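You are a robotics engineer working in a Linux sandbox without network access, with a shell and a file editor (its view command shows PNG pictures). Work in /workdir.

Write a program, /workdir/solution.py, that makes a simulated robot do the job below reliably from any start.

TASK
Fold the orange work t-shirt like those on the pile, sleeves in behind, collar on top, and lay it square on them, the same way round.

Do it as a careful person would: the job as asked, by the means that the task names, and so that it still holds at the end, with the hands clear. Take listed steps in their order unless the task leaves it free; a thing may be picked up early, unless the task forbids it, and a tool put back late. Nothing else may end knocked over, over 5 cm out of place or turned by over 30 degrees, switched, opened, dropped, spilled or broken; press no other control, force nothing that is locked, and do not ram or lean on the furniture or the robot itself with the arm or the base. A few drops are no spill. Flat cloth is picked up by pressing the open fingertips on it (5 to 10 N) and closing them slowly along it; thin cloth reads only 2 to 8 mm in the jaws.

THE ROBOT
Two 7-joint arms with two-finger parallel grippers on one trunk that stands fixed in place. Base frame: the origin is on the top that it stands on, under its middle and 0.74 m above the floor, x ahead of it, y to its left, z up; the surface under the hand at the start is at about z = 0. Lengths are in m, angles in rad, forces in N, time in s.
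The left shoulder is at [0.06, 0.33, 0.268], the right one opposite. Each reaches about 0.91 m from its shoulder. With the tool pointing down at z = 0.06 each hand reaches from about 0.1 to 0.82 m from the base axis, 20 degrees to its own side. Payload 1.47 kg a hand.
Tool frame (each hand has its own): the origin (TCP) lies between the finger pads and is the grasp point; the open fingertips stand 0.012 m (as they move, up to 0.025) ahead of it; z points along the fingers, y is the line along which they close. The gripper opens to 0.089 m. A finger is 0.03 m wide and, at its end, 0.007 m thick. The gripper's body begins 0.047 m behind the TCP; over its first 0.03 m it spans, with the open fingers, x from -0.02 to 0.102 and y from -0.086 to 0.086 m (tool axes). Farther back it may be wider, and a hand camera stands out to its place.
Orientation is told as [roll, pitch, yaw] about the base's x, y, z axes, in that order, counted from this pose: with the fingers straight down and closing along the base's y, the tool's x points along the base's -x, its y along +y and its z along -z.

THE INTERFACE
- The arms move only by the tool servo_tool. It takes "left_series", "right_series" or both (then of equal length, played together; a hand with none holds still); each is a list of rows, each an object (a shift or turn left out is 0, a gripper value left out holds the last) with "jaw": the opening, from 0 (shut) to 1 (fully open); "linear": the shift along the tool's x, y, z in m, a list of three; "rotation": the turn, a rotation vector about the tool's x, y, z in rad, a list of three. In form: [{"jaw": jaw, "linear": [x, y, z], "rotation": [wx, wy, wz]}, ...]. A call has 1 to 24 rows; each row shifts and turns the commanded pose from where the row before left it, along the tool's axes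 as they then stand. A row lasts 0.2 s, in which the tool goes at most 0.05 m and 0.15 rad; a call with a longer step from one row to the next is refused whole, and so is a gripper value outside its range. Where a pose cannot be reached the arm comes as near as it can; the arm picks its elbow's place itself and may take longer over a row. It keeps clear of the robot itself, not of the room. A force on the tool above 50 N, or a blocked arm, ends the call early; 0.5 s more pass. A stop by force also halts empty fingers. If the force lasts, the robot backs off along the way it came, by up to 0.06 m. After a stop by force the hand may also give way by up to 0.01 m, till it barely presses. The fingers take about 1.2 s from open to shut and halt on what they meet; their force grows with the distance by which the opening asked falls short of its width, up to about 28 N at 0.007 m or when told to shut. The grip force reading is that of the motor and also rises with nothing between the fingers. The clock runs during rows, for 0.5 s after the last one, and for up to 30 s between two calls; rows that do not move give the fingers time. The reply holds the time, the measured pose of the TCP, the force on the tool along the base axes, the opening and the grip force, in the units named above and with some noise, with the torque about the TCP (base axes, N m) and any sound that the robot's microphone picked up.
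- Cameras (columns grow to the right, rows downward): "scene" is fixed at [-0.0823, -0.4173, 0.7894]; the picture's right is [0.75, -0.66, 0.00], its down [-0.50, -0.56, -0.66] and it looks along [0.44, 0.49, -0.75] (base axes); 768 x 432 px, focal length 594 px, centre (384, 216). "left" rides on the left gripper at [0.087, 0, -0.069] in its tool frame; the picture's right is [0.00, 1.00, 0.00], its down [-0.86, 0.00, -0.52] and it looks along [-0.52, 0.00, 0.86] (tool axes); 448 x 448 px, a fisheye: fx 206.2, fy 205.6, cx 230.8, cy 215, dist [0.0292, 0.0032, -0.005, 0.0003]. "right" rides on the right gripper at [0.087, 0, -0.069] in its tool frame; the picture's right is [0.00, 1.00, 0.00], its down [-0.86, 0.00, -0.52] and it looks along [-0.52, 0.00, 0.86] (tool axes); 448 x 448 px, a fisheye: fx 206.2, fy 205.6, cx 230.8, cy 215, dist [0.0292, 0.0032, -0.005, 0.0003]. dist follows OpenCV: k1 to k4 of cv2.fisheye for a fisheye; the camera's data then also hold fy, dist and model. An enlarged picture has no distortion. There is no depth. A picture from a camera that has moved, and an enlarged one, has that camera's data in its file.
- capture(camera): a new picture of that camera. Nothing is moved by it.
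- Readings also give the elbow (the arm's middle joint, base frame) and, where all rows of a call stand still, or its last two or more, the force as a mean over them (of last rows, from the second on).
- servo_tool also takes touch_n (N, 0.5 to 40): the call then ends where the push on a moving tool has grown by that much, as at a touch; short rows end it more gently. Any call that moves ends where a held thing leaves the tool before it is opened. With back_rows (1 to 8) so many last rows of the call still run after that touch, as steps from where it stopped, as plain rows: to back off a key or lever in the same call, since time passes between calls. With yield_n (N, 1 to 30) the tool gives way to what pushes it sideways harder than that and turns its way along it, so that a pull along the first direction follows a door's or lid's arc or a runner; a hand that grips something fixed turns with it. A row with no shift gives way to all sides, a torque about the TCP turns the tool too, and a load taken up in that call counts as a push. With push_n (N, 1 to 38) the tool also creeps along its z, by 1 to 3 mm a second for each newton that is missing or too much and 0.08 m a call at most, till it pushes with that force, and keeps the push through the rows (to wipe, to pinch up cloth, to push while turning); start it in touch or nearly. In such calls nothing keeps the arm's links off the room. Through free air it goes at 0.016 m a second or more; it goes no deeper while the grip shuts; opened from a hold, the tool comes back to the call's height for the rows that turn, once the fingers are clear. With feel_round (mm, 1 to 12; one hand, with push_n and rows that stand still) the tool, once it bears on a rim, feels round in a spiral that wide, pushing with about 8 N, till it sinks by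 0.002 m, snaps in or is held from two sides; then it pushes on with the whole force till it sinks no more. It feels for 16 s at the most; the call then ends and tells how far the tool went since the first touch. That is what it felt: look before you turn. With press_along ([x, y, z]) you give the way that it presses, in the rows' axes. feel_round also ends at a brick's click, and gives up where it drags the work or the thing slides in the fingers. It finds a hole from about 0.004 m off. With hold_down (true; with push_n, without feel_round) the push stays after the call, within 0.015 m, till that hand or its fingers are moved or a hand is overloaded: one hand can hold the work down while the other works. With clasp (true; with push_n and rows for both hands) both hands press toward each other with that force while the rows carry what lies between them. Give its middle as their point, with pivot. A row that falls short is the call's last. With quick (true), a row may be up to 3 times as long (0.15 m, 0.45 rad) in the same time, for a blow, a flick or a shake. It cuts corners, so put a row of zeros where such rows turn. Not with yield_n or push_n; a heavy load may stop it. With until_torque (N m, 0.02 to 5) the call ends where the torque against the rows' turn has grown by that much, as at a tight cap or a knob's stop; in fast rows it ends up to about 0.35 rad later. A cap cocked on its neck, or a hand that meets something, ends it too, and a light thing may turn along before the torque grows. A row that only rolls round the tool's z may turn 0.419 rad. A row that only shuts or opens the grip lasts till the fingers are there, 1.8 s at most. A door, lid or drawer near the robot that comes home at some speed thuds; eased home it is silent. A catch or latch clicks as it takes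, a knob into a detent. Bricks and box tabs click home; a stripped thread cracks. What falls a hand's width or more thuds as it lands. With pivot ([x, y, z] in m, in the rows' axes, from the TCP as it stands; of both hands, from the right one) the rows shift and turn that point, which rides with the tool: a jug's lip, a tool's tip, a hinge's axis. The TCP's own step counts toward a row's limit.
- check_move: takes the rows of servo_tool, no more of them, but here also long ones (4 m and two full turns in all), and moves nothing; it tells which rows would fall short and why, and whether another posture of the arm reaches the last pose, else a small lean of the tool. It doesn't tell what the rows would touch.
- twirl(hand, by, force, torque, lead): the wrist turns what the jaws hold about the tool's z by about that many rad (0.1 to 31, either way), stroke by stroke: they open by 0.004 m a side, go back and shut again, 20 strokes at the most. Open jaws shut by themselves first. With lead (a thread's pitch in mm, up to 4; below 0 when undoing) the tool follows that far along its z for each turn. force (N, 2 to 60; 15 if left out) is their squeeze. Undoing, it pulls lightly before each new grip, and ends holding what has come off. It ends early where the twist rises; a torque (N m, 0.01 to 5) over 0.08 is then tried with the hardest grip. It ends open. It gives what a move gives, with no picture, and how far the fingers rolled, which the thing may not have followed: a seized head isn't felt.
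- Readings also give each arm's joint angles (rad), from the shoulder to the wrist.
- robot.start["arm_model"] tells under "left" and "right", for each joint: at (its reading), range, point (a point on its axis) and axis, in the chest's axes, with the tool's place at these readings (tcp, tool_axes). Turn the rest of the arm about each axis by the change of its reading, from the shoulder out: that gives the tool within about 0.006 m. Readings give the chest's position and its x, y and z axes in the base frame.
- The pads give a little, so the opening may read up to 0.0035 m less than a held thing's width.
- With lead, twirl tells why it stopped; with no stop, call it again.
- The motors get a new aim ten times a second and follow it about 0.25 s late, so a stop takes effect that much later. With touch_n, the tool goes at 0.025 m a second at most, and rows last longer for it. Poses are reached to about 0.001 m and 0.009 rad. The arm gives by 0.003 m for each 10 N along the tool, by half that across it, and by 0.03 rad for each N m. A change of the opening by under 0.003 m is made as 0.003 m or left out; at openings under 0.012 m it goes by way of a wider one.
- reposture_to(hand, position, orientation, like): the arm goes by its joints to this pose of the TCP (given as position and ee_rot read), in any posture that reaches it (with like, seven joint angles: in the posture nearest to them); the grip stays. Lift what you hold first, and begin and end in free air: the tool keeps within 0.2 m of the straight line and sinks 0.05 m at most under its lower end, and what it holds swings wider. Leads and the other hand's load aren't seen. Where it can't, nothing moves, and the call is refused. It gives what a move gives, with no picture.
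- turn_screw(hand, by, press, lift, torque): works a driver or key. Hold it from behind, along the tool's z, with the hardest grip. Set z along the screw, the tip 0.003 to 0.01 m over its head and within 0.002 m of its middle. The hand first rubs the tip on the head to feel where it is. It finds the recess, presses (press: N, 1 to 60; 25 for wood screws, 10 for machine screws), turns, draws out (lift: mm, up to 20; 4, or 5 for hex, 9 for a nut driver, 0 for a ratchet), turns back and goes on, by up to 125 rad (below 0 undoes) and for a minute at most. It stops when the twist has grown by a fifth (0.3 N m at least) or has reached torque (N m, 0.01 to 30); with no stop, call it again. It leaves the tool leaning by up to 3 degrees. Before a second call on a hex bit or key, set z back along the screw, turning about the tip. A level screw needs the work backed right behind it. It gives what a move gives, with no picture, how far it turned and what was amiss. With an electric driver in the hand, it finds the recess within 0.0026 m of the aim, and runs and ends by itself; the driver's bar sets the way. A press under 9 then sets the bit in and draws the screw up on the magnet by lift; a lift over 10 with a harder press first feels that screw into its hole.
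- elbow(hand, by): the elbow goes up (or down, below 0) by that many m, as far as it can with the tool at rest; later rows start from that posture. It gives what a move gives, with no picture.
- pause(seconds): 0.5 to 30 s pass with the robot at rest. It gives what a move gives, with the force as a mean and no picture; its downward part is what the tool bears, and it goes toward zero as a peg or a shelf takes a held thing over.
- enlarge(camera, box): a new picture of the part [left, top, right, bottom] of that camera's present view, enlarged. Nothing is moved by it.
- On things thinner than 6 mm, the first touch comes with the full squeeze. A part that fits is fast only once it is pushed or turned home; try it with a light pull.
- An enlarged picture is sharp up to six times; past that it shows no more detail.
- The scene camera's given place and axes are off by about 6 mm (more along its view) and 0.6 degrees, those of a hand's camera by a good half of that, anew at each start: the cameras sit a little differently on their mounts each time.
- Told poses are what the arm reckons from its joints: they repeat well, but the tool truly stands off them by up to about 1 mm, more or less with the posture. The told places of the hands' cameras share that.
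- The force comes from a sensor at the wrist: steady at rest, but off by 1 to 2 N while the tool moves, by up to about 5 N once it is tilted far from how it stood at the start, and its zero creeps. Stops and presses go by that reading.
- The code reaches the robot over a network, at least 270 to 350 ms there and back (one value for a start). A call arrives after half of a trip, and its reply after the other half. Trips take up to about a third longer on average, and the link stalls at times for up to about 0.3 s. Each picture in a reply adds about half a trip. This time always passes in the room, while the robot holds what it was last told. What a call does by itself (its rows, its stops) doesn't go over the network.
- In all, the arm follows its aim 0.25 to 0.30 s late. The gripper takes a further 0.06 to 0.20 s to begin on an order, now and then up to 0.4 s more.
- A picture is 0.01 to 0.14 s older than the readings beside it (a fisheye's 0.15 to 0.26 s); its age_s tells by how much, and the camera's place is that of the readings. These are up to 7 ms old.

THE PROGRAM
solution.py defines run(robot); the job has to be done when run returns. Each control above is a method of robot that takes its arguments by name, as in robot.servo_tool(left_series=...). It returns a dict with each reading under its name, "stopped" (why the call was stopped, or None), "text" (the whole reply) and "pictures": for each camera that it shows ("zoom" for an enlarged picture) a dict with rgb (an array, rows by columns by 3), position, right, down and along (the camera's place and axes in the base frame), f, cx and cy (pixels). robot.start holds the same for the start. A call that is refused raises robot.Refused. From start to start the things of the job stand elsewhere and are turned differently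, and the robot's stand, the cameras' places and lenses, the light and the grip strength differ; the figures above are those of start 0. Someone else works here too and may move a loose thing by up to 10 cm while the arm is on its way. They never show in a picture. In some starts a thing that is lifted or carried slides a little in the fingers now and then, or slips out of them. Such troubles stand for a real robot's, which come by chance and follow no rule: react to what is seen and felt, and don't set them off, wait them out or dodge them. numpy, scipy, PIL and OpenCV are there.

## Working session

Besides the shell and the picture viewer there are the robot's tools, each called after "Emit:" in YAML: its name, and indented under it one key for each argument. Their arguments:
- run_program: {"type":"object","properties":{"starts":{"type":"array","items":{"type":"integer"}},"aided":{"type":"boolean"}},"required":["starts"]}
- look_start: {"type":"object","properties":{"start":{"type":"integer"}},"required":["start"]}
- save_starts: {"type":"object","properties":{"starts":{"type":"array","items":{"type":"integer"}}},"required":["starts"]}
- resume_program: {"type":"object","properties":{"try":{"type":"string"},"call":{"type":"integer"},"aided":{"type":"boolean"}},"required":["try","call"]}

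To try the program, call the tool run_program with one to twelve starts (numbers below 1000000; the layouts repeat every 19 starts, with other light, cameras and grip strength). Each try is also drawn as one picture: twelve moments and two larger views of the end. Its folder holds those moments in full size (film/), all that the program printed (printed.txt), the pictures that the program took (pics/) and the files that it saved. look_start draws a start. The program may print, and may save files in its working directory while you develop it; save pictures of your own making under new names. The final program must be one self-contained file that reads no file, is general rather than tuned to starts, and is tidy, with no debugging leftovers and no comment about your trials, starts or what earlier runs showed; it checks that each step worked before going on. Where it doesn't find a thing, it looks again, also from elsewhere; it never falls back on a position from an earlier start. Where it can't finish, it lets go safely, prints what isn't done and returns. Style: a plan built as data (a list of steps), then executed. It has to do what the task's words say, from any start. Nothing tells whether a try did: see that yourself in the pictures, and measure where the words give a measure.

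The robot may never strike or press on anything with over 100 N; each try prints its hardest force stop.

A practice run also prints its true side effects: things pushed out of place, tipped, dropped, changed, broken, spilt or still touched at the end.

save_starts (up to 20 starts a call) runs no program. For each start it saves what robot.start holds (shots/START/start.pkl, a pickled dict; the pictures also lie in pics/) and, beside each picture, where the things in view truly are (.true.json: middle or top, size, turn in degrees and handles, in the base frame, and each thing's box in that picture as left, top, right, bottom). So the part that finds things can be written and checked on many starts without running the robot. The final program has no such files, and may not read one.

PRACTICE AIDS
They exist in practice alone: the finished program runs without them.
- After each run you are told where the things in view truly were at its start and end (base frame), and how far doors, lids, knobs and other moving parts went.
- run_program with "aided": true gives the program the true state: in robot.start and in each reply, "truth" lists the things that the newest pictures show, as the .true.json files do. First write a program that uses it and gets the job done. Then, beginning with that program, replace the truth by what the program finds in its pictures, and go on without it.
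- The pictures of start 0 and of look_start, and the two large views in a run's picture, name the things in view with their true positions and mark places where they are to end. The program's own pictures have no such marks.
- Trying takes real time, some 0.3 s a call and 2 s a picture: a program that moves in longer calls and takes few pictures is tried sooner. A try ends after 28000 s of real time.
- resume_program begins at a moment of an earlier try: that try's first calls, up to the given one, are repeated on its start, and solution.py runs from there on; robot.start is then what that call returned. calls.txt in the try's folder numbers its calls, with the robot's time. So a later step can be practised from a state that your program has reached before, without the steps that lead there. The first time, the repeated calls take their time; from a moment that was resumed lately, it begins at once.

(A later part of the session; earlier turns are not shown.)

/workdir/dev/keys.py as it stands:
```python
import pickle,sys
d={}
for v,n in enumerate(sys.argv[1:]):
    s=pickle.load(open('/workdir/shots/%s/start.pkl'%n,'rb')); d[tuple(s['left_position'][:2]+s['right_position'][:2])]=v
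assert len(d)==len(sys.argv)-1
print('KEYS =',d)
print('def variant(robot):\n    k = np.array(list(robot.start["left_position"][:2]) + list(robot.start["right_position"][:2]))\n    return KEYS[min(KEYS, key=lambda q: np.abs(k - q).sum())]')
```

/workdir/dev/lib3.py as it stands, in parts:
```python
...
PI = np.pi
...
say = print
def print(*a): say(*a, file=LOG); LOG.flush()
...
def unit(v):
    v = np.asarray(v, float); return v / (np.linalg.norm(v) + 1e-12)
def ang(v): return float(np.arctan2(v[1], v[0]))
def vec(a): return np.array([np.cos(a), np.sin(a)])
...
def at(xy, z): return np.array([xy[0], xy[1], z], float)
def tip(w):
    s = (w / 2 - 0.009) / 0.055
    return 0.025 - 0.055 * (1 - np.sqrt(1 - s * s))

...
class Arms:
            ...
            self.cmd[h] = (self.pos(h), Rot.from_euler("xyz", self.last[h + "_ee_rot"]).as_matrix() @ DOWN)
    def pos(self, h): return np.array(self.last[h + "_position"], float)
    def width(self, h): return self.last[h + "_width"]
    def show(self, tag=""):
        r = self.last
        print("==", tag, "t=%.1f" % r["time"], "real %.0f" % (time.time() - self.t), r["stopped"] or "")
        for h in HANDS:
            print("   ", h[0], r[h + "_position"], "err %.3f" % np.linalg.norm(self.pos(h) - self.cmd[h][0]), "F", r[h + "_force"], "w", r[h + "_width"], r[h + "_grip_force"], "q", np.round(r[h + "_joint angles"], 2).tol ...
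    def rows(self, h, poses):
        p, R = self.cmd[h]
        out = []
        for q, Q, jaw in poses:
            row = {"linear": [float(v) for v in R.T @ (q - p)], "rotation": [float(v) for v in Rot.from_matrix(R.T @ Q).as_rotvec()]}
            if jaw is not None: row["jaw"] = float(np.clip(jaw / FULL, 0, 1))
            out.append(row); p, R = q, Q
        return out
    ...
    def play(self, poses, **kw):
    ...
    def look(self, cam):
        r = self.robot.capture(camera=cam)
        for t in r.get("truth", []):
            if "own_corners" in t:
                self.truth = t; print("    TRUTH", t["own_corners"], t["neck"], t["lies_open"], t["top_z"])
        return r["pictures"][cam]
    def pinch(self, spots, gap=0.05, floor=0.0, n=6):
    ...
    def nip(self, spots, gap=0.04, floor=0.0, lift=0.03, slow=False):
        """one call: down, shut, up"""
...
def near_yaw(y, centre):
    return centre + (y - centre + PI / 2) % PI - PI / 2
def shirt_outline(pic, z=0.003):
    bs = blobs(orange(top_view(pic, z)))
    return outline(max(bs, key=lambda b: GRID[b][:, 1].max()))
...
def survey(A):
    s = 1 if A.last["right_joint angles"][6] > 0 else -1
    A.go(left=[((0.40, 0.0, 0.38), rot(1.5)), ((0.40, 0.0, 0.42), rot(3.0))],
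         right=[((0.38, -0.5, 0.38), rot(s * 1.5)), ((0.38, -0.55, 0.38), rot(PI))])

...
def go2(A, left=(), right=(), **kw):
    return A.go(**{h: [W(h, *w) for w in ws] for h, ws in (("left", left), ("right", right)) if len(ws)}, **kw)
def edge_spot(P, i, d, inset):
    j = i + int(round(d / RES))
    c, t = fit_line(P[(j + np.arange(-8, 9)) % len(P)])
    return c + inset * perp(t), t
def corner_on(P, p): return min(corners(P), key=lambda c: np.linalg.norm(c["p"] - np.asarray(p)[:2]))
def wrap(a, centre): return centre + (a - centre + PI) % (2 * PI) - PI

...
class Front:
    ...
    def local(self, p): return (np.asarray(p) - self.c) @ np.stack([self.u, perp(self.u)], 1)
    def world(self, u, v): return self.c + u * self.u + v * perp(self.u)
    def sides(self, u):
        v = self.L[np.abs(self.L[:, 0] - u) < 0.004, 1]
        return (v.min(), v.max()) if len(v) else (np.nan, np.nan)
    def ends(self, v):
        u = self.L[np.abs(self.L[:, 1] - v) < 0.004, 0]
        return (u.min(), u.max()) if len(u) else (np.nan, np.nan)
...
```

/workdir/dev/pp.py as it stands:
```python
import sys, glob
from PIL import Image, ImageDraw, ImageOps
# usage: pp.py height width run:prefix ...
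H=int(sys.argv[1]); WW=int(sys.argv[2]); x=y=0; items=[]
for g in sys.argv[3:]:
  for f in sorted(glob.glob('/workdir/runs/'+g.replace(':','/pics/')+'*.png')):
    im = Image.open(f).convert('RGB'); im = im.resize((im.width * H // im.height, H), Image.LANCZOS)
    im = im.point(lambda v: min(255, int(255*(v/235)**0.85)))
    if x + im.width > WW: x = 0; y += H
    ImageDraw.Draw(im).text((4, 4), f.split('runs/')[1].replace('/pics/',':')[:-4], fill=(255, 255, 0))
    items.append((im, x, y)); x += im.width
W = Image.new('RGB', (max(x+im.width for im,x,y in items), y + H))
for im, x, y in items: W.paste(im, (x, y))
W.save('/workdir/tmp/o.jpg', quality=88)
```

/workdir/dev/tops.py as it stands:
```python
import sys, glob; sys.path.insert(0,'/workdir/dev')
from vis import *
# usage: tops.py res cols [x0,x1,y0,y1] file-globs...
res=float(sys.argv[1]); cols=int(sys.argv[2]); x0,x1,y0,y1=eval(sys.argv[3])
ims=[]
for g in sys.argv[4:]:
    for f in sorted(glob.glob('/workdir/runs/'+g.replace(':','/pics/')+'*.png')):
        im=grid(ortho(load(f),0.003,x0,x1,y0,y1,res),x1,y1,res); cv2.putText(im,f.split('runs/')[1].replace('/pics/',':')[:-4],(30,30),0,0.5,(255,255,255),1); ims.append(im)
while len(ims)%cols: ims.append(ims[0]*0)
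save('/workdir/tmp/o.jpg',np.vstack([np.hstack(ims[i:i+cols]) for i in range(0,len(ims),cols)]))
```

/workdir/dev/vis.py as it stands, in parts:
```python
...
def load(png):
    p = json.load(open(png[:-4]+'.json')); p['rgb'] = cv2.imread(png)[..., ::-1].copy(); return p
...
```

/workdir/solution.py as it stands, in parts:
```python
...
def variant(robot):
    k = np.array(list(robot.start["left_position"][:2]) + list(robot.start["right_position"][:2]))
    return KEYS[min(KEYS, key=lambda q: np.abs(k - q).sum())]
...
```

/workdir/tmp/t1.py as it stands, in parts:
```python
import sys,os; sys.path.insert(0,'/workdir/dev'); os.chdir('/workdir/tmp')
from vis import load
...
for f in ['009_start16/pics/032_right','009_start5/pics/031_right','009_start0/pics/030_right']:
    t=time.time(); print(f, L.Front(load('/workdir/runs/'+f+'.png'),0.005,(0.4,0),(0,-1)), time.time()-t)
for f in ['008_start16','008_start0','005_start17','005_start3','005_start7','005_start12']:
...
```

```bash
cd /workdir; cat > dev/e5.py <<'E'
H = PI / 2
def grab(A, spots, gap=0.04, floor=0.0, lift=0.03):
    """hands stand above; two calls so that the press is logged"""
    poses = {}
    for h, xy in spots.items():
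        R = A.cmd[h][1]; z = floor + tip(gap); top = max(A.cmd[h][0][2] - z, 0.02)
        poses[h] = [(at(xy, z + dz), R, gap) for dz in (0.66 * top + 0.004, 0.33 * top + 0.008, 0.01, 0.004, 0.0)]
    A.play(poses); A.show("pressed")
    for h, xy in spots.items():
        R = A.cmd[h][1]
        ws = [w for w in (0.07, 0.055, 0.04) if w < gap - 0.005]
        ps = [(at(xy, floor + tip(w)), R, w) for w in ws]
        z = floor + tip(min(gap, 0.04))
        poses[h] = ps + [(at(xy, z), R, 0.0), (at(xy, z + 0.002), R, 0.0), (at(xy, z + 0.012), R, 0.0), (at(xy, z + lift), R, 0.0)]
    A.play(poses); A.show("grabbed")
def tuck(A, yl, yr, up, k, extra, xf=0.56):
    def both(pts, **kw):
        go2(A, left=[((p[0], yl, p[1]), H) for p in pts], right=[((p[-2], yr, p[-1]), H) for p in pts], **kw)
    xe = xf - k + 0.03 - extra
    both([(xf - 0.23, k + 0.23, xf - 0.23, k + 0.23 + up), (xf, k, xf, k + up), (xe, 0.03, xe - up, 0.03)], step=0.035)
    A.show("tucked")
def release(A, hands, gap=0.04, back=None):
    return {h: [(None, None, gap), (A.cmd[h][0] + (0, 0, 0.1) if back is None else A.cmd[h][0] + at(0.015 * back, 0.02),)] for h in hands}
def run(robot):
    A = Arms(robot); var = variant(robot); say("variant", var)
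    survey(A)
    PL = shirt_outline(A.look("left"))
    s = corner_on(PL, A.truth["own_corners"][2])
    pile = Front(A.look("right"), 0.036, (0.2, -0.6), (1, 0)); print("PILE", pile)
    g, t = edge_spot(PL, s["i"], 0.18, 0.018)
    ys = near_yaw(ang(t) + H, PI + 0.3)
    go2(A, right=[(at(g, 0.12), ys, 0.04), (at(g, 0.045), ys)], left=[((0.3, 0.15, 0.36), 2.6)])
    A.nip({"right": g})
    go2(A, step=0.04, right=[((0.5, -0.19, 0.16), ys - 0.4), ((0.55, -0.16, 0.34), 2.3)]); A.show("pulled")
    P = shirt_outline(A.look("left"))
    b = corner_on(P, A.truth["own_corners"][1])
    g, t = edge_spot(P, b["i"], -0.1, 0.016); yaw = near_yaw(ang(t) + H, 2.7); print(b, g, yaw)
    go2(A, left=[(at(g + [0.02, 0.02], 0.2), yaw, 0.04), (at(g, 0.09), yaw)]); A.show("over B")
    P = shirt_outline(A.look("left")); b = corner_on(P, b["p"])
    g2, t = edge_spot(P, b["i"], -0.1, 0.016); print(g, g2)
    A.nip({"left": g2 if np.linalg.norm(g2 - g) < 0.025 else g})
    yl = 0.36; yr = yl - 0.586; up = 0.064
    go2(A, left=[((0.3, 0.15, 0.22), 2.0), ((0.34, yl - 0.07, 0.42), H), ((0.33, yl, 0.60), H)],
        right=[((0.45, -0.2, 0.38), 1.9), ((0.36, yr, 0.5), H), ((0.33, yr, 0.60 + up), H)])
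    A.show("hung")
    tuck(A, yl, yr, up, 0.333, 0.0, 0.575)
    go2(A, right=[(A.cmd["right"][0], H, 0.04), (A.cmd["right"][0] + (0, 0, 0.1), H), ((0.40, -0.2, 0.30), H)])
    F = Front(A.look("right"), 0.005, (0.42, -0.03), (0, -1)); print("PASS1", F)
    half = 0.142
    p1 = F.world(F.ends(-half)[1] - 0.016, -half); yaw = near_yaw(ang(F.u), H)
    go2(A, right=[(at(p1, 0.1), yaw), (at(p1, 0.05), yaw)])
    A.nip({"right": p1})
    span = np.linalg.norm(p1 - A.cmd["left"][0][:2]) + 0.005; print("span", span)
    yr = yl - span
    go2(A, left=[((0.40, yl, 0.2), H), ((0.33, yl, 0.60), H)], right=[((0.40, yr, 0.2), H), ((0.33, yr, 0.60), H)]); A.show("hung2"); A.look("scene")
    k, extra = [(0.333, 0.0), (0.333, 0.02), (0.32, 0.03), (0.325, 0.015)][var % 4]
    tuck(A, yl, yr, 0.0, k, extra, 0.575)
    go2(A, left=[(A.cmd["left"][0], H, 0.04), (A.cmd["left"][0] + (0, 0, 0.1), H), ((0.40, 0.38, 0.36), 2.6)],
        right=[(A.cmd["right"][0], H, 0.04), (A.cmd["right"][0] + (0, 0, 0.1), H), ((0.45, -0.03, 0.42), PI)])
    F = Front(A.look("right"), 0.005, (0.42, -0.03), (0, -1)); print("PASS2", F); A.show("strip")
    us = F.local(F.top)[0] - 0.365
    v0, v1 = F.sides(us)
    L = 0.365
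    if var < 3:
        gl = (us, (v0 + v1) / 2); g = F.world(*gl); gap = (0.04, 0.085, 0.06)[var]
        yaw = near_yaw(ang(F.u) + H, 2 * PI)
        go2(A, right=[((0.42, -0.02, 0.25), 4.7), (at(g, 0.12), yaw, gap), (at(g, 0.055), yaw)], left=[((0.33, 0.5, 0.36), 2.6)])
        grab(A, {"right": g}, gap, 0.001)
        lead = g + F.u * (0.3 if var == 2 else 0.08)
        go2(A, step=0.035, right=[(at(lead, 0.36), yaw), (at(lead, 0.48), yaw)]); A.show("lifted"); A.look("scene"); A.look("left")
        yaw_end = yaw + wrap(ang(pile.u) - ang(F.u), H) - 2 * PI
        go2(A, step=0.035, right=[((0.45, -0.25, 0.48), (yaw + yaw_end) / 2), ((0.45, -0.4, 0.48), yaw_end)])
        goal = pile.world(-0.103, 0); d = -pile.u; kind = "hang"
    else:
        gf, gn = F.world(us, v1 - 0.017), F.world(us, v0 + 0.017); yaw = near_yaw(ang(F.u) + H, PI)
        go2(A, left=[((0.52, 0.28, 0.25), yaw), (at(gf, 0.1), yaw), (at(gf, 0.05), yaw)], right=[(at(gn + (0.02, -0.08), 0.25), yaw), (at(gn, 0.1), yaw), (at(gn, 0.05), yaw)])
        grab(A, {"left": gf, "right": gn}, 0.04, 0.001)
        c, w, a0 = (gf + gn) / 2, np.linalg.norm(gf - gn) / 2, ang(gf - gn)
        pts = [(c + 0.14 * F.u, 0.25, a0), (c + 0.16 * F.u, 0.42, a0 + 0.2), ((0.48, -0.1), 0.43, 0.8), ((0.54, -0.1), 0.43, 1.2), ((0.61, -0.1), 0.41, H), ((0.25, -0.1), 0.035, H)]
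        go2(A, step=0.035, **{h: [(at(np.array(p) + sg * w * vec(a), z), yaw + a - a0) for p, z, a in pts] for h, sg in (("left", 1), ("right", -1))}); A.show("halved"); A.look("scene")
        y = 1.5 * PI
        go2(A, left=[(A.cmd["left"][0], y, 0.04), (A.cmd["left"][0] + (-0.01, 0, 0.1), y), ((0.33, 0.3, 0.3), 4.0)],
            right=[(A.cmd["right"][0], y, 0.04), (A.cmd["right"][0] + (-0.01, 0, 0.1), y), ((0.44, -0.12, 0.38), PI)])
        F = Front(A.look("right"), 0.012, (0.35, -0.1), (1, 0)); print("FOLDED", F); A.show("folded")
        u0 = F.ends(0)[0]; ut = F.local(F.top)[0]; um = (u0 + ut - 0.02) / 2; v0, v1 = F.sides(um); vm = (v0 + v1) / 2
        how, hgt = {3: ("spine", 1), 4: ("spine", 0.22), 5: ("collar", 1), 6: ("side", 0.16), 7: ("side", 1), 8: ("corner", 0.10), 9: ("side", 0.09), 10: ("side", 0.23), 11: ("spine", 0.13)}[var]
        gl, dl, gap, L = {"spine": ((u0 + 0.012, vm), (-1, 0), 0.05, 0.365), "collar": ((ut - 0.05, vm), (1, 0), 0.07, 0.33), "side": ((um, v0 + 0.012), (0, -1), 0.05, 0.28),
                          "corner": ((u0 + 0.022, F.sides(u0 + 0.03)[0] + 0.022), (-0.7, -0.7), 0.06, 0.45)}[how]
        g = F.world(*gl); d0 = unit(F.world(*dl) - F.c); d = unit(pile.world(*dl) - pile.c)
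        yaw = near_yaw(ang(d0) + H, 2.6)
        go2(A, right=[(at(g, 0.14), yaw, gap), (at(g, 0.06), yaw)])
        grab(A, {"right": g}, gap, 0.004)
        yaw_end = yaw + wrap(ang(pile.u) - ang(F.u), 0)
        goal = pile.world(gl[0] - (u0 + ut) / 2 + 0.08, gl[1] - vm)
        kind = "hang" if hgt == 1 else "drag"
        if kind == "hang":
            go2(A, step=0.035, right=[(at(g - 0.6 * L * d0, L), yaw), (at(g - 0.6 * L * d0, L + 0.11), yaw)]); A.show("lifted"); A.look("scene"); A.look("left")
    if kind == "hang":
        go2(A, step=0.035, right=[(at(goal - (L + 0.02) * d, L + 0.09), yaw_end)]); A.show("over"); A.look("scene")
        go2(A, step=0.025, right=[(at(goal - (L + 0.01) * d, L + 0.05), yaw_end), (at(goal - 0.02 * d, 0.075), yaw_end), (at(goal, 0.07), yaw_end)])
    elif how == "spine":
        go2(A, step=0.03, right=[(at(g + 0.5 * hgt * F.u + (0, -0.05), hgt), yaw + 0.4), ((0.42, -0.35, hgt), yaw + 0.9), (at(goal - 0.40 * d + (0, 0.06), hgt), yaw_end + 0.7), (at(goal - 0.3 * d, hgt), yaw_end + 0.2)]); A.show("over"); A.look("scene")
        go2(A, step=0.025, right=[(at(goal - (hgt - 0.05) * d, hgt), yaw_end), (at(goal, 0.07), yaw_end)])
    else:
        go2(A, step=0.03, right=[(at(g + (0, -0.03), hgt), yaw), (at(goal - 0.33 * unit(d + (0, -0.5)) + (0.03, 0), hgt), yaw_end)]); A.show("over"); A.look("scene")
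        go2(A, step=0.025, right=[(at(goal - (hgt - 0.05) * d, hgt), yaw_end), (at(goal, 0.07), yaw_end)])
    A.show("placed"); A.look("scene")
    p = A.cmd["right"][0]; m = pile.world(0.11, 0)
    go2(A, right=[(p, yaw_end, 0.05), (p + at(0.01 * d, 0.08), yaw_end), (at(m, 0.40), PI)])
    pic = A.look("right"); A.show("end"); A.look("scene")
    robot.enlarge(camera="right", box=[90, 30, 370, 310])
    print("END", Front(pic, 0.05, pile.c, pile.u))
E
cat > dev/mock.py <<'E'
import sys,os,pickle,importlib.util,numpy as np
sys.path.insert(0,'/workdir/dev'); os.chdir('/workdir/tmp')
import kin, vis
from scipy.spatial.transform import Rotation as Rot
class Mock:
    def __init__(s,n,pics,truths=None):
        s.start=pickle.load(open('/workdir/shots/%d/start.pkl'%n,'rb')); s.r=dict(s.start); s.pics=list(pics); s.truths=truths or []; s.t=0
        s.P={h:(np.array(s.r[h+'_position']),Rot.from_euler('xyz',s.r[h+'_ee_rot']).as_matrix()@kin.DOWN) for h in ('left','right')}; s.calls=0; s.trace=[]
    def reply(s):
        r=dict(s.r); r['time']=s.t; r['text']=''; r['stopped']=None
        for h,(p,R) in s.P.items(): r[h+'_position']=p.round(4).tolist(); r[h+'_ee_rot']=Rot.from_matrix(R@kin.DOWN).as_euler('xyz').tolist()
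        return r
    def servo_tool(s,left_series=None,right_series=None,**kw):
        n=0
        if left_series and right_series: assert len(left_series)==len(right_series)
        for i in range(len(left_series or right_series)):
          for h,rows in (('left',left_series),('right',right_series)):
            if not rows: continue
            assert 1<=len(rows)<=24; n=len(rows); w=rows[i]
            p,R=s.P[h]; l=np.array(w.get('linear',(0,0,0))); v=np.array(w.get('rotation',(0,0,0)))
            assert np.linalg.norm(l)<=0.05 and (np.linalg.norm(v)<=0.15 or (np.hypot(v[0],v[1])<1e-6 and np.linalg.norm(l)<1e-6 and abs(v[2])<0.419)),(l,v)
            s.P[h]=(p+R@l,R@Rot.from_rotvec(v).as_matrix())
            if 'jaw' in w: s.r[h+'_width']=max(w['jaw']*0.0887,0.0035); s.r[h+'_grip_force']=28 if w['jaw']==0 else 0
          s.trace.append(dict(s.P))
        s.t+=0.2*n+0.85; s.calls+=1; return s.reply()
    def capture(s,camera):
        r=s.reply(); s.t+=0.5
        if camera=='scene' or not s.pics: r['pictures']={camera:s.start['pictures'][camera]}; return r
        f,t=s.pics.pop(0); r['pictures']={camera:vis.load('/workdir/runs/'+f+'.png')}
        if t: r['truth']=[dict(own_corners=t,neck=0,lies_open=0,top_z=0)]
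        return r
    def enlarge(s,**k): return s.reply()
    def pause(s,**k): return s.reply()
def solution():
    sp=importlib.util.spec_from_file_location('sol','/workdir/solution.py'); m=importlib.util.module_from_spec(sp); sp.loader.exec_module(m); return m
E
(cat dev/lib3.py; python3 dev/keys.py 0 4 14 16 11 17 10 3 5 8 12 13; cat dev/e5.py) > solution.py
grep TRUTH runs/009_start16/log.txt | head -3
cat > tmp/t2.py <<'E'
import sys; sys.path.insert(0,'/workdir/dev')
from mock import *
for v,n in enumerate([0,4,14,16,11,17,10,3,5,8,12,13]):
    m=solution()
    T=[[0.438, 0.095, 0.002], [0.021, -0.096, 0.002], [0.423, -0.334, 0.002], [0.263, -0.047, 0.07]]; T2=[T[0],[0.08,-0.165,0],T[2],T[3]]
    R='009_start16/pics/'; pile='008_start16/pics/004_right'
    pics=[(R+'003_left',T),(pile,None),(R+'008_left',T2),(R+'011_left',None),(R+'032_right',None),(R+'032_right',None)]+[(pile,None)]*3
    r=Mock(n,pics); m.run(r); print(v,r.calls,round(r.t))
E
python3 tmp/t2.py 2>&1 | tail -30
```

```text
    TRUTH [[0.438, 0.095, 0.002], [0.021, -0.096, 0.002], [0.423, -0.334, 0.002], [0.263, -0.047, 0.07]] [0.282, -0.175, 0.04] 0.35 0.075
    TRUTH [[0.418, 0.131, 0.002], [0.074, -0.167, 0.002], [0.567, -0.26, 0.125], [0.281, -0.043, 0.062]] [0.506, -0.15, 0.067] 0.34 0.263
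    TRUTH [[0.418, 0.131, 0.002], [0.074, -0.167, 0.002], [0.564, -0.259, 0.124], [0.281, -0.043, 0.062]] [0.506, -0.15, 0.067] 0.34 0.263
variant 0
0 25 92
variant 1
1 25 92
variant 2
2 25 93
variant 3
3 29 104
variant 4
4 29 104
variant 5
5 29 103
variant 6
6 28 100
variant 7
7 29 102
variant 8
8 28 100
variant 9
9 28 99
variant 10
10 28 100
variant 11
11 29 103
```

Emit:
run_program:
  starts: [0,4,14,16,11,17,10,3,5,8,12,13]
  aided: true

```text
start 0: the program ran to its end; ended at 114 s after 39 calls; force stops 0; side effects: none; picture: runs/010_start0/film.png
truly, at the start (base frame, m): orange work t-shirt middle [0.244, -0.136, 0.017], its own corners (two of the hem, then the upper outer ends) [[0.412, 0.103, 0.002], [0.017, -0.131, 0.002], [0.442, -0.325, 0.002], [0.253, -0.057, 0.07]], the middle of its top edge [0.286, -0.182, 0.04], 35% lying open
truly, at the end (base frame, m): orange work t-shirt middle [0.286, -0.6, 0.061], its own corners (two of the hem, then the upper outer ends) [[0.415, -0.513, 0.041], [0.356, -0.665, 0.044], [0.452, -0.651, 0.065], [0.444, -0.64, 0.04]], the middle of its top edge [0.417, -0.64, 0.075], 22% lying open; folded orange t-shirt middle [0.266, -0.59, 0.029], turned -106.0 degrees; folded orange t-shirt middle [0.269, -0.58, 0.009], turned -109.0 degrees
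variant 0

start 4: the program crashed; ended at 114 s after 39 calls; force stops 0; side effects: none; picture: runs/010_start4/film.png
truly, at the start (base frame, m): orange work t-shirt middle [0.234, -0.158, 0.017], its own corners (two of the hem, then the upper outer ends) [[0.352, 0.109, 0.002], [0.011, -0.198, 0.002], [0.466, -0.305, 0.002], [0.227, -0.079, 0.07]], the middle of its top edge [0.284, -0.196, 0.04], 35% lying open; folded orange t-shirt middle [0.304, -0.689, 0.029], turned -82.0 degrees; folded orange t-shirt middle [0.307, -0.677, 0.009], turned -84.0 degrees
truly, at the end (base frame, m): orange work t-shirt middle [0.311, -0.685, 0.061], its own corners (two of the hem, then the upper outer ends) [[0.378, -0.61, 0.041], [0.445, -0.783, 0.052], [0.514, -0.736, 0.04], [0.438, -0.556, 0.041]], the middle of its top edge [0.434, -0.631, 0.041], 23% lying open; folded orange t-shirt middle [0.304, -0.689, 0.029], turned -82.0 degrees; folded orange t-shirt middle [0.307, -0.677, 0.009], turned -84.0 degrees
variant 1
Traceback (most recent call last):
  File "solution.py", line 355, in run
    print("END", Front(pic, 0.05, pile.c, pile.u))
                 ~~~~~^^^^^^^^^^^^^^^^^^^^^^^^^^^
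  File "solution.py", line 217, in __init__
    c, u, self.stripe, hole = min(stripes(mask), key=lambda s: np.linalg.norm(s[0] - near))
                              ~~~^^^^^^^^^^^^^^^^^^^^^^^^^^^^^^^^^^^^^^^^^^^^^^^^^^^^^^^^^^
ValueError: min() iterable argument is empty

start 14: the program crashed; ended at 112 s after 39 calls; force stops 0; side effects: none; picture: runs/010_start14/film.png
truly, at the start (base frame, m): orange work t-shirt middle [0.212, -0.154, 0.017], its own corners (two of the hem, then the upper outer ends) [[0.372, 0.09, 0.002], [-0.014, -0.157, 0.002], [0.416, -0.337, 0.002], [0.218, -0.075, 0.07]], the middle of its top edge [0.255, -0.199, 0.04], 35% lying open; folded orange t-shirt middle [0.246, -0.62, 0.029], turned -85.0 degrees; folded orange t-shirt middle [0.249, -0.611, 0.009], turned -87.0 degrees
truly, at the end (base frame, m): orange work t-shirt middle [0.268, -0.625, 0.061], its own corners (two of the hem, then the upper outer ends) [[0.365, -0.478, 0.041], [0.342, -0.696, 0.041], [0.438, -0.73, 0.01], [0.406, -0.548, 0.055]], the middle of its top edge [0.388, -0.59, 0.045], 23% lying open; folded orange t-shirt middle [0.241, -0.62, 0.029], turned -85.0 degrees; folded orange t-shirt middle [0.244, -0.612, 0.009], turned -88.0 degrees
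variant 2
Traceback (most recent call last):
  File "solution.py", line 355, in run
    print("END", Front(pic, 0.05, pile.c, pile.u))
                 ~~~~~^^^^^^^^^^^^^^^^^^^^^^^^^^^
  File "solution.py", line 217, in __init__
    c, u, self.stripe, hole = min(stripes(mask), key=lambda s: np.linalg.norm(s[0] - near))
                              ~~~^^^^^^^^^^^^^^^^^^^^^^^^^^^^^^^^^^^^^^^^^^^^^^^^^^^^^^^^^^
ValueError: min() iterable argument is empty

start 16: the program ran to its end; ended at 125 s after 45 calls; force stops 0; side effects: none; picture: runs/010_start16/film.png
truly, at the start (base frame, m): orange work t-shirt middle [0.246, -0.125, 0.017], its own corners (two of the hem, then the upper outer ends) [[0.438, 0.095, 0.002], [0.021, -0.096, 0.002], [0.423, -0.334, 0.002], [0.263, -0.047, 0.07]], the middle of its top edge [0.282, -0.175, 0.04], 35% lying open; folded orange t-shirt middle [0.312, -0.628, 0.029], turned -82.0 degrees; folded orange t-shirt middle [0.314, -0.616, 0.009], turned -85.0 degrees
truly, at the end (base frame, m): orange work t-shirt middle [0.34, -0.611, 0.059], its own corners (two of the hem, then the upper outer ends) [[0.469, -0.586, 0.042], [0.434, -0.603, 0.041], [0.494, -0.624, 0.04], [0.457, -0.506, 0.043]], the middle of its top edge [0.487, -0.62, 0.052], 23% lying open; folded orange t-shirt middle [0.312, -0.628, 0.029], turned -82.0 degrees; folded orange t-shirt middle [0.314, -0.616, 0.009], turned -85.0 degrees
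variant 3

start 11: the program ran to its end; ended at 128 s after 43 calls; force stops 0; side effects: none; picture: runs/010_start11/film.png
truly, at the start (base frame, m): orange work t-shirt middle [0.217, -0.156, 0.017], its own corners (two of the hem, then the upper outer ends) [[0.43, 0.044, 0.002], [-0.003, -0.107, 0.002], [0.374, -0.381, 0.002], [0.242, -0.08, 0.07]], the middle of its top edge [0.249, -0.21, 0.04], 35% lying open; folded orange t-shirt middle [0.184, -0.664, 0.029], turned -97.0 degrees; folded orange t-shirt middle [0.188, -0.664, 0.009], turned -100.0 degrees
truly, at the end (base frame, m): orange work t-shirt middle [0.221, -0.591, 0.046], its own corners (two of the hem, then the upper outer ends) [[0.311, -0.42, 0.002], [0.357, -0.748, 0.048], [0.358, -0.6, 0.041], [0.285, -0.412, 0.011]], the middle of its top edge [0.4, -0.589, 0.011], 29% lying open; folded orange t-shirt middle [0.184, -0.664, 0.029], turned -97.0 degrees; folded orange t-shirt middle [0.188, -0.664, 0.009], turned -100.0 degrees
variant 4

start 17: the program crashed; ended at 130 s after 45 calls; force stops 0; side effects: none; picture: runs/010_start17/film.png
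truly, at the start (base frame, m): orange work t-shirt middle [0.234, -0.155, 0.017], its own corners (two of the hem, then the upper outer ends) [[0.426, 0.065, 0.002], [0.009, -0.126, 0.002], [0.411, -0.364, 0.002], [0.251, -0.077, 0.07]], the middle of its top edge [0.27, -0.205, 0.04], 35% lying open; folded orange t-shirt middle [0.27, -0.658, 0.029], turned -67.0 degrees; folded orange t-shirt middle [0.269, -0.66, 0.009], turned -70.0 degrees
truly, at the end (base frame, m): orange work t-shirt middle [0.187, -0.583, 0.049], its own corners (two of the hem, then the upper outer ends) [[0.261, -0.328, 0.007], [0.348, -0.42, 0.016], [0.161, -0.697, 0.048], [0.18, -0.598, 0.065]], the middle of its top edge [0.354, -0.623, 0.041], 31% lying open; folded orange t-shirt middle [0.27, -0.658, 0.029], turned -67.0 degrees
variant 5
Traceback (most recent call last):
  File "solution.py", line 355, in run
    print("END", Front(pic, 0.05, pile.c, pile.u))
                 ~~~~~^^^^^^^^^^^^^^^^^^^^^^^^^^^
  File "solution.py", line 217, in __init__
    c, u, self.stripe, hole = min(stripes(mask), key=lambda s: np.linalg.norm(s[0] - near))
                              ~~~^^^^^^^^^^^^^^^^^^^^^^^^^^^^^^^^^^^^^^^^^^^^^^^^^^^^^^^^^^
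ValueError: min() iterable argument is empty

start 10: the program crashed; ended at 49 s after 15 calls; force stops 0; side effects: shirt is still touched; picture: runs/010_start10/film.png
truly, at the start (base frame, m): orange work t-shirt middle [0.233, -0.147, 0.017], its own corners (two of the hem, then the upper outer ends) [[0.355, 0.118, 0.002], [0.009, -0.183, 0.002], [0.462, -0.297, 0.002], [0.228, -0.067, 0.07]], the middle of its top edge [0.283, -0.185, 0.04], 35% lying open; folded orange t-shirt middle [0.166, -0.571, 0.029], turned -92.0 degrees; folded orange t-shirt middle [0.171, -0.57, 0.009], turned -95.0 degrees
truly, at the end (base frame, m): orange work t-shirt middle [0.393, 0.018, 0.006], its own corners (two of the hem, then the upper outer ends) [[0.49, 0.383, 0.002], [0.337, 0.361, 0.007], [0.325, -0.207, 0.001], [0.375, -0.145, 0.005]], the middle of its top edge [0.407, -0.283, 0.002], 62% lying open
variant 6
Traceback (most recent call last):
  File "solution.py", line 291, in run
    F = Front(A.look("right"), 0.005, (0.42, -0.03), (0, -1)); print("PASS1", F)
  File "solution.py", line 217, in __init__
    c, u, self.stripe, hole = min(stripes(mask), key=lambda s: np.linalg.norm(s[0] - near))
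                              ~~~^^^^^^^^^^^^^^^^^^^^^^^^^^^^^^^^^^^^^^^^^^^^^^^^^^^^^^^^^^
ValueError: min() iterable argument is empty

start 3: the program crashed; ended at 43 s after 15 calls; force stops 0; side effects: shirt is still touched; picture: runs/010_start3/film.png
truly, at the start (base frame, m): orange work t-shirt middle [0.227, -0.158, 0.017], its own corners (two of the hem, then the upper outer ends) [[0.46, 0.019, 0.002], [0.013, -0.084, 0.002], [0.359, -0.398, 0.002], [0.26, -0.085, 0.07]], the middle of its top edge [0.253, -0.215, 0.04], 35% lying open; folded orange t-shirt middle [0.208, -0.585, 0.029], turned -95.0 degrees; folded orange t-shirt middle [0.213, -0.588, 0.009], turned -97.0 degrees
truly, at the end (base frame, m): orange work t-shirt middle [0.397, 0.019, 0.006], its own corners (two of the hem, then the upper outer ends) [[0.498, 0.381, 0.002], [0.339, 0.368, 0.001], [0.336, -0.206, 0.001], [0.379, -0.142, 0.001]], the middle of its top edge [0.408, -0.278, 0.002], 60% lying open
variant 7
Traceback (most recent call last):
  File "solution.py", line 291, in run
    F = Front(A.look("right"), 0.005, (0.42, -0.03), (0, -1)); print("PASS1", F)
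  File "solution.py", line 217, in __init__
    c, u, self.stripe, hole = min(stripes(mask), key=lambda s: np.linalg.norm(s[0] - near))
                              ~~~^^^^^^^^^^^^^^^^^^^^^^^^^^^^^^^^^^^^^^^^^^^^^^^^^^^^^^^^^^
ValueError: min() iterable argument is empty

start 5: the program ran to its end; ended at 123 s after 42 calls; force stops 0; side effects: none; picture: runs/010_start5/film.png
truly, at the start (base frame, m): orange work t-shirt middle [0.246, -0.171, 0.017], its own corners (two of the hem, then the upper outer ends) [[0.383, 0.087, 0.002], [0.02, -0.194, 0.002], [0.466, -0.334, 0.002], [0.245, -0.091, 0.07]], the middle of its top edge [0.293, -0.212, 0.04], 35% lying open; folded orange t-shirt middle [0.307, -0.7, 0.029], turned -91.0 degrees; folded orange t-shirt middle [0.312, -0.698, 0.009], turned -94.0 degrees
truly, at the end (base frame, m): orange work t-shirt middle [0.235, -0.642, 0.045], its own corners (two of the hem, then the upper outer ends) [[0.322, -0.457, 0.012], [0.352, -0.689, 0.048], [0.323, -0.647, 0.067], [0.314, -0.508, 0.013]], the middle of its top edge [0.402, -0.607, 0.049], 31% lying open; folded orange t-shirt middle [0.306, -0.7, 0.029], turned -91.0 degrees; folded orange t-shirt middle [0.312, -0.698, 0.009], turned -94.0 degrees
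variant 8

start 8: the program ran to its end; ended at 120 s after 42 calls; force stops 0; side effects: none; picture: runs/010_start8/film.png
truly, at the start (base frame, m): orange work t-shirt middle [0.237, -0.145, 0.017], its own corners (two of the hem, then the upper outer ends) [[0.363, 0.118, 0.002], [0.013, -0.178, 0.002], [0.464, -0.298, 0.002], [0.233, -0.065, 0.07]], the middle of its top edge [0.286, -0.184, 0.04], 35% lying open
truly, at the end (base frame, m): orange work t-shirt middle [0.249, -0.671, 0.048], its own corners (two of the hem, then the upper outer ends) [[0.37, -0.502, 0.002], [0.262, -0.845, 0.005], [0.313, -0.734, 0.04], [0.376, -0.561, 0.033]], the middle of its top edge [0.433, -0.745, 0.038], 33% lying open; folded orange t-shirt middle [0.247, -0.686, 0.029], turned -105.0 degrees; folded orange t-shirt middle [0.25, -0.678, 0.009], turned -108.0 degrees
variant 9

start 12: the program ran to its end; ended at 125 s after 42 calls; force stops 0; side effects: none; picture: runs/010_start12/film.png
truly, at the start (base frame, m): orange work t-shirt middle [0.254, -0.155, 0.017], its own corners (two of the hem, then the upper outer ends) [[0.328, 0.128, 0.002], [0.04, -0.229, 0.002], [0.506, -0.263, 0.002], [0.235, -0.077, 0.07]], the middle of its top edge [0.309, -0.184, 0.04], 35% lying open; folded orange t-shirt middle [0.285, -0.665, 0.029], turned -99.0 degrees; folded orange t-shirt middle [0.29, -0.663, 0.009], turned -101.0 degrees
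truly, at the end (base frame, m): orange work t-shirt middle [0.284, -0.653, 0.05], its own corners (two of the hem, then the upper outer ends) [[0.454, -0.58, 0.044], [0.333, -0.831, 0.012], [0.38, -0.725, 0.061], [0.391, -0.64, 0.046]], the middle of its top edge [0.409, -0.663, 0.041], 29% lying open; folded orange t-shirt middle [0.285, -0.665, 0.029], turned -99.0 degrees; folded orange t-shirt middle [0.29, -0.663, 0.009], turned -101.0 degrees
variant 10

start 13: the program ran to its end; ended at 137 s after 43 calls; force stops 0; side effects: none; picture: runs/010_start13/film.png
truly, at the start (base frame, m): orange work t-shirt middle [0.231, -0.15, 0.017], its own corners (two of the hem, then the upper outer ends) [[0.35, 0.117, 0.002], [0.008, -0.188, 0.002], [0.462, -0.298, 0.002], [0.225, -0.07, 0.07]], the middle of its top edge [0.281, -0.187, 0.04], 35% lying open; folded orange t-shirt middle [0.298, -0.676, 0.029], turned -108.0 degrees; folded orange t-shirt middle [0.301, -0.664, 0.009], turned -111.0 degrees
truly, at the end (base frame, m): orange work t-shirt middle [0.308, -0.62, 0.057], its own corners (two of the hem, then the upper outer ends) [[0.445, -0.514, 0.01], [0.422, -0.708, 0.056], [0.41, -0.652, 0.061], [0.378, -0.565, 0.036]], the middle of its top edge [0.425, -0.589, 0.031], 22% lying open; folded orange t-shirt middle [0.299, -0.691, 0.029], turned -116.0 degrees; folded orange t-shirt middle [0.301, -0.669, 0.009], turned -113.0 degrees
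variant 11
```

```bash
cd /workdir; a=""; for s in 0 4 14 16 11 17 5 8 12 13; do f=$(ls runs/010_start$s/pics/*zoom.png | tail -1); a="$a 010_start$s:$(basename $f .png)"; done; python3 dev/pp.py 440 1800 $a; grep -E "STOP|OFF|NOTE" runs/010_*/log.txt | cut -c1-200 | head -20
```

```text
(no output)
```

View /workdir/tmp/o.jpg

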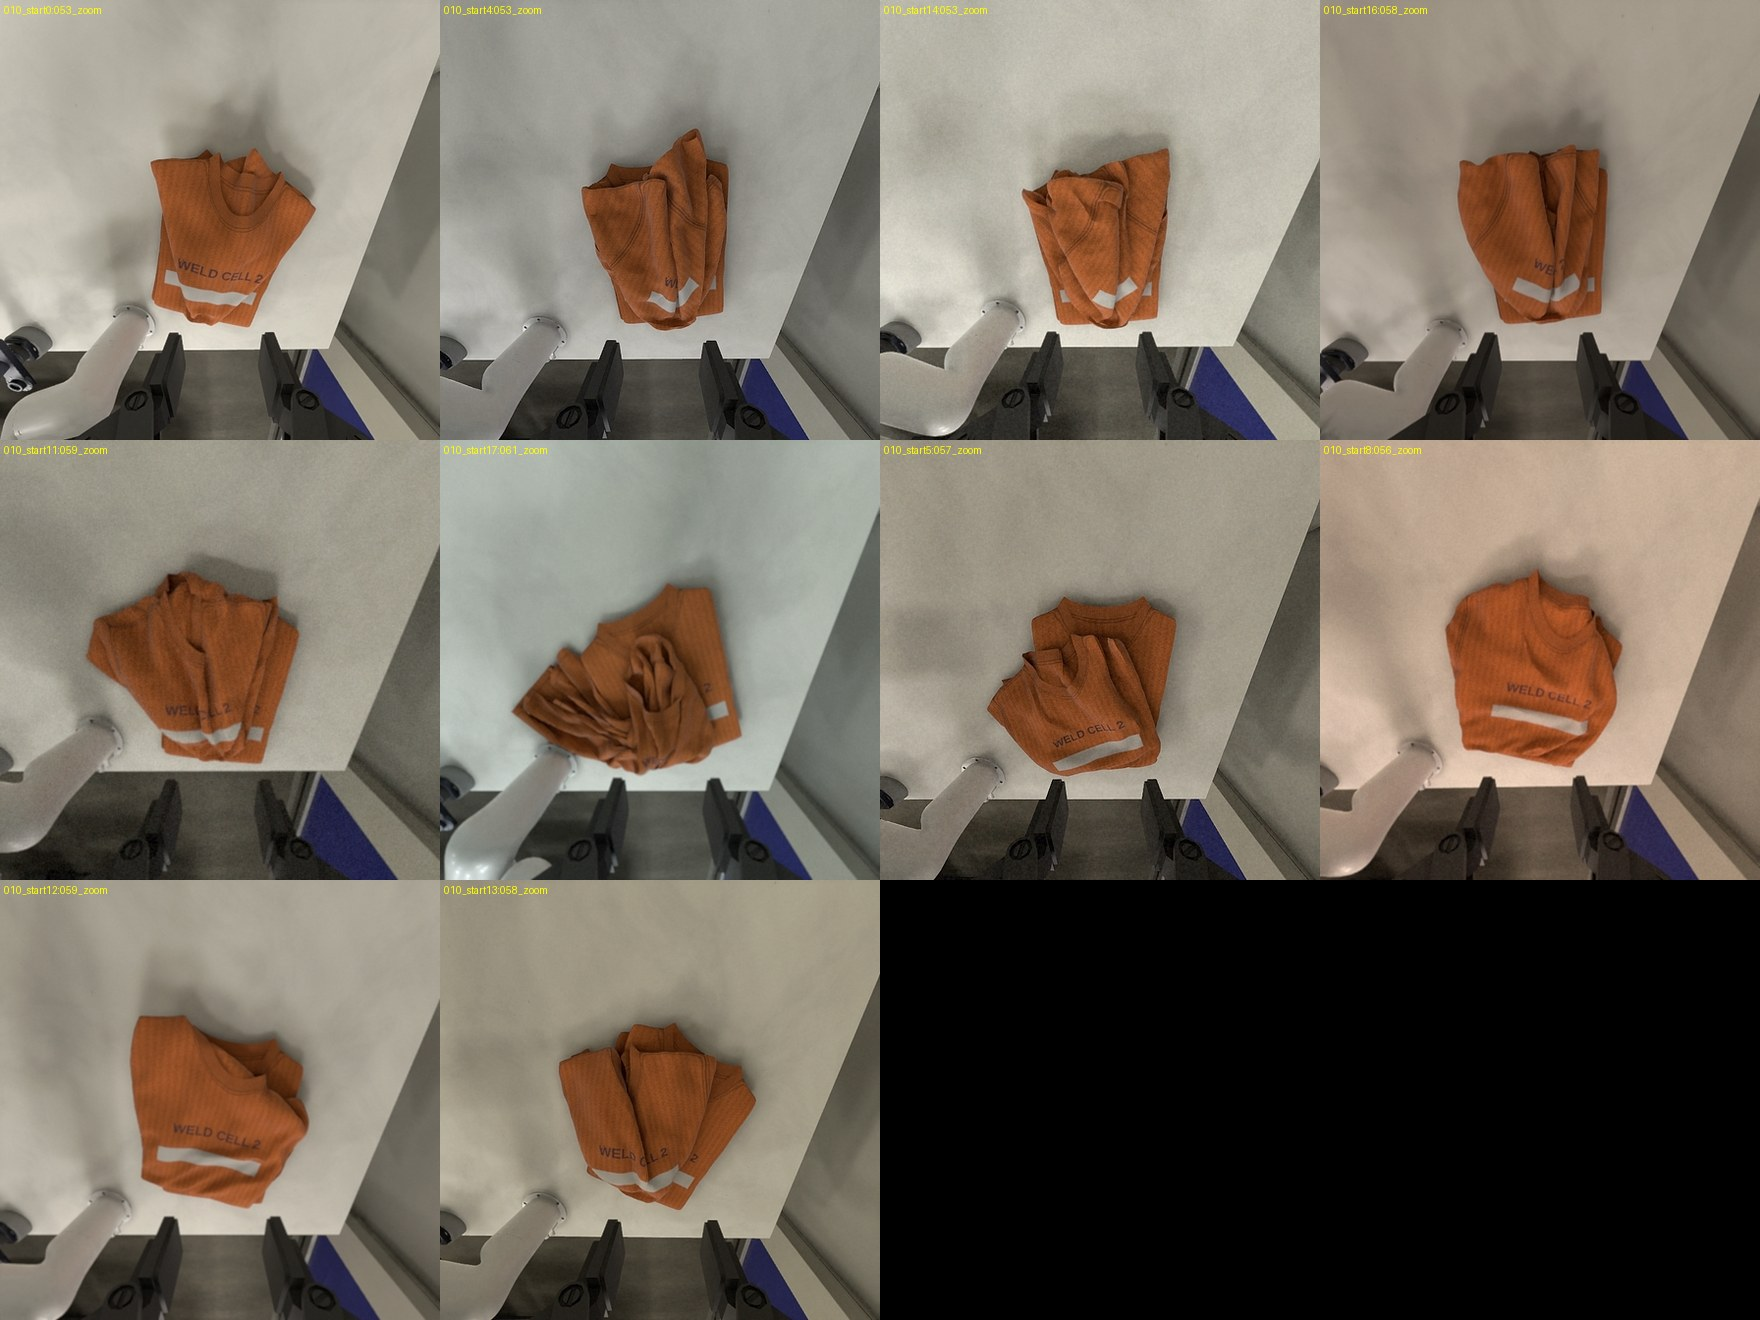

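```bash
cd /workdir; for s in 16 11 17 5 8 12 13; do echo $s $(ls runs/010_start$s/pics/*right.png | xargs -n1 basename | cut -c1-3); done; grep -h -A2 -E "PASS2|FOLDED" runs/010_start{16,11,17,5}/log.txt | cut -c1-140; python3 - <<'E'
import glob,subprocess
a=[]
for k in (-3,-2):
  for s in (16,11,17,5):
    a.append('010_start%d:%s'%(s,sorted(glob.glob('/workdir/runs/010_start%d/pics/*right.png'%s))[k].split('/')[-1][:-4]))
subprocess.run(['python3','dev/tops.py','0.0017','4','[0.15,0.68,-0.38,0.42]']+a)
E
```

```text
16 000 004 020 031 041 056
11 000 004 023 034 045 057
17 000 004 021 033 045 059
5 000 004 021 032 044 055
8 000 004 021 032 044 054
12 000 004 021 033 046 057
13 000 004 021 033 044 056
PASS2 c [405, -39] ang -91.1 stripe [218, 38] tips [[248, 72], [252, -72]]
   sides [[-137, 135], [-131, 135], [-125, 141], [-122, 146], [-134, 150], [-149, 152]]
   ends [[-434, 220], [-425, 243], [-419, 233], [-420, 246], [-419, 232]]
--
FOLDED c [362, -107] ang 2.2 stripe [230, 40] tips [[249, 74], [253, -74]]
   sides [[-190, 165], [-195, 175], [-169, 160], [-133, 146], [0, 0], [0, 0]]
   ends [[-111, 225], [-114, 242], [-118, 233], [-120, 246], [-110, 232]]
--
PASS2 c [403, -34] ang -92.3 stripe [223, 39] tips [[249, 74], [254, -74]]
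   sides [[-131, 148], [-129, 155], [-127, 151], [-126, 152], [-143, 147], [-153, 149]]
   ends [[-419, 229], [-427, 245], [-417, 232], [-414, 248], [-422, 235]]
--
FOLDED c [351, -109] ang 4.9 stripe [219, 38] tips [[256, 41], [255, -41]]
   sides [[-189, 169], [-196, 207], [-163, 188], [-131, 166], [0, 0], [0, 0]]
   ends [[-93, 242], [-98, 254], [-102, 264], [-113, 253], [-103, 246]]
--
PASS2 c [397, -44] ang -93.2 stripe [220, 38] tips [[250, 74], [253, -74]]
   sides [[-149, 161], [-142, 157], [-139, 150], [-136, 151], [-152, 144], [-167, 137]]
   ends [[-428, 230], [-424, 246], [-416, 234], [-415, 247], [-420, 234]]
--
FOLDED c [353, -105] ang -3.7 stripe [226, 39] tips [[254, 71], [267, -71]]
   sides [[-170, 188], [-187, 207], [-162, 182], [-154, 158], [0, 0], [0, 0]]
   ends [[-112, 229], [-110, 255], [-107, 249], [-110, 263], [-105, 245]]
--
PASS2 c [417, -42] ang -92.6 stripe [211, 37] tips [[252, 74], [259, -74]]
   sides [[-148, 148], [-139, 146], [-135, 141], [-137, 142], [-154, 136], [-175, 133]]
   ends [[-434, 229], [-430, 247], [-419, 236], [-412, 251], [-411, 240]]
--
FOLDED c [345, -97] ang -0.9 stripe [228, 38] tips [[254, 70], [267, -70]]
   sides [[-198, 174], [-199, 191], [-178, 166], [-153, 146], [0, 0], [0, 0]]
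   ends [[-95, 228], [-93, 256], [-97, 250], [-103, 264], [-98, 244]]
```

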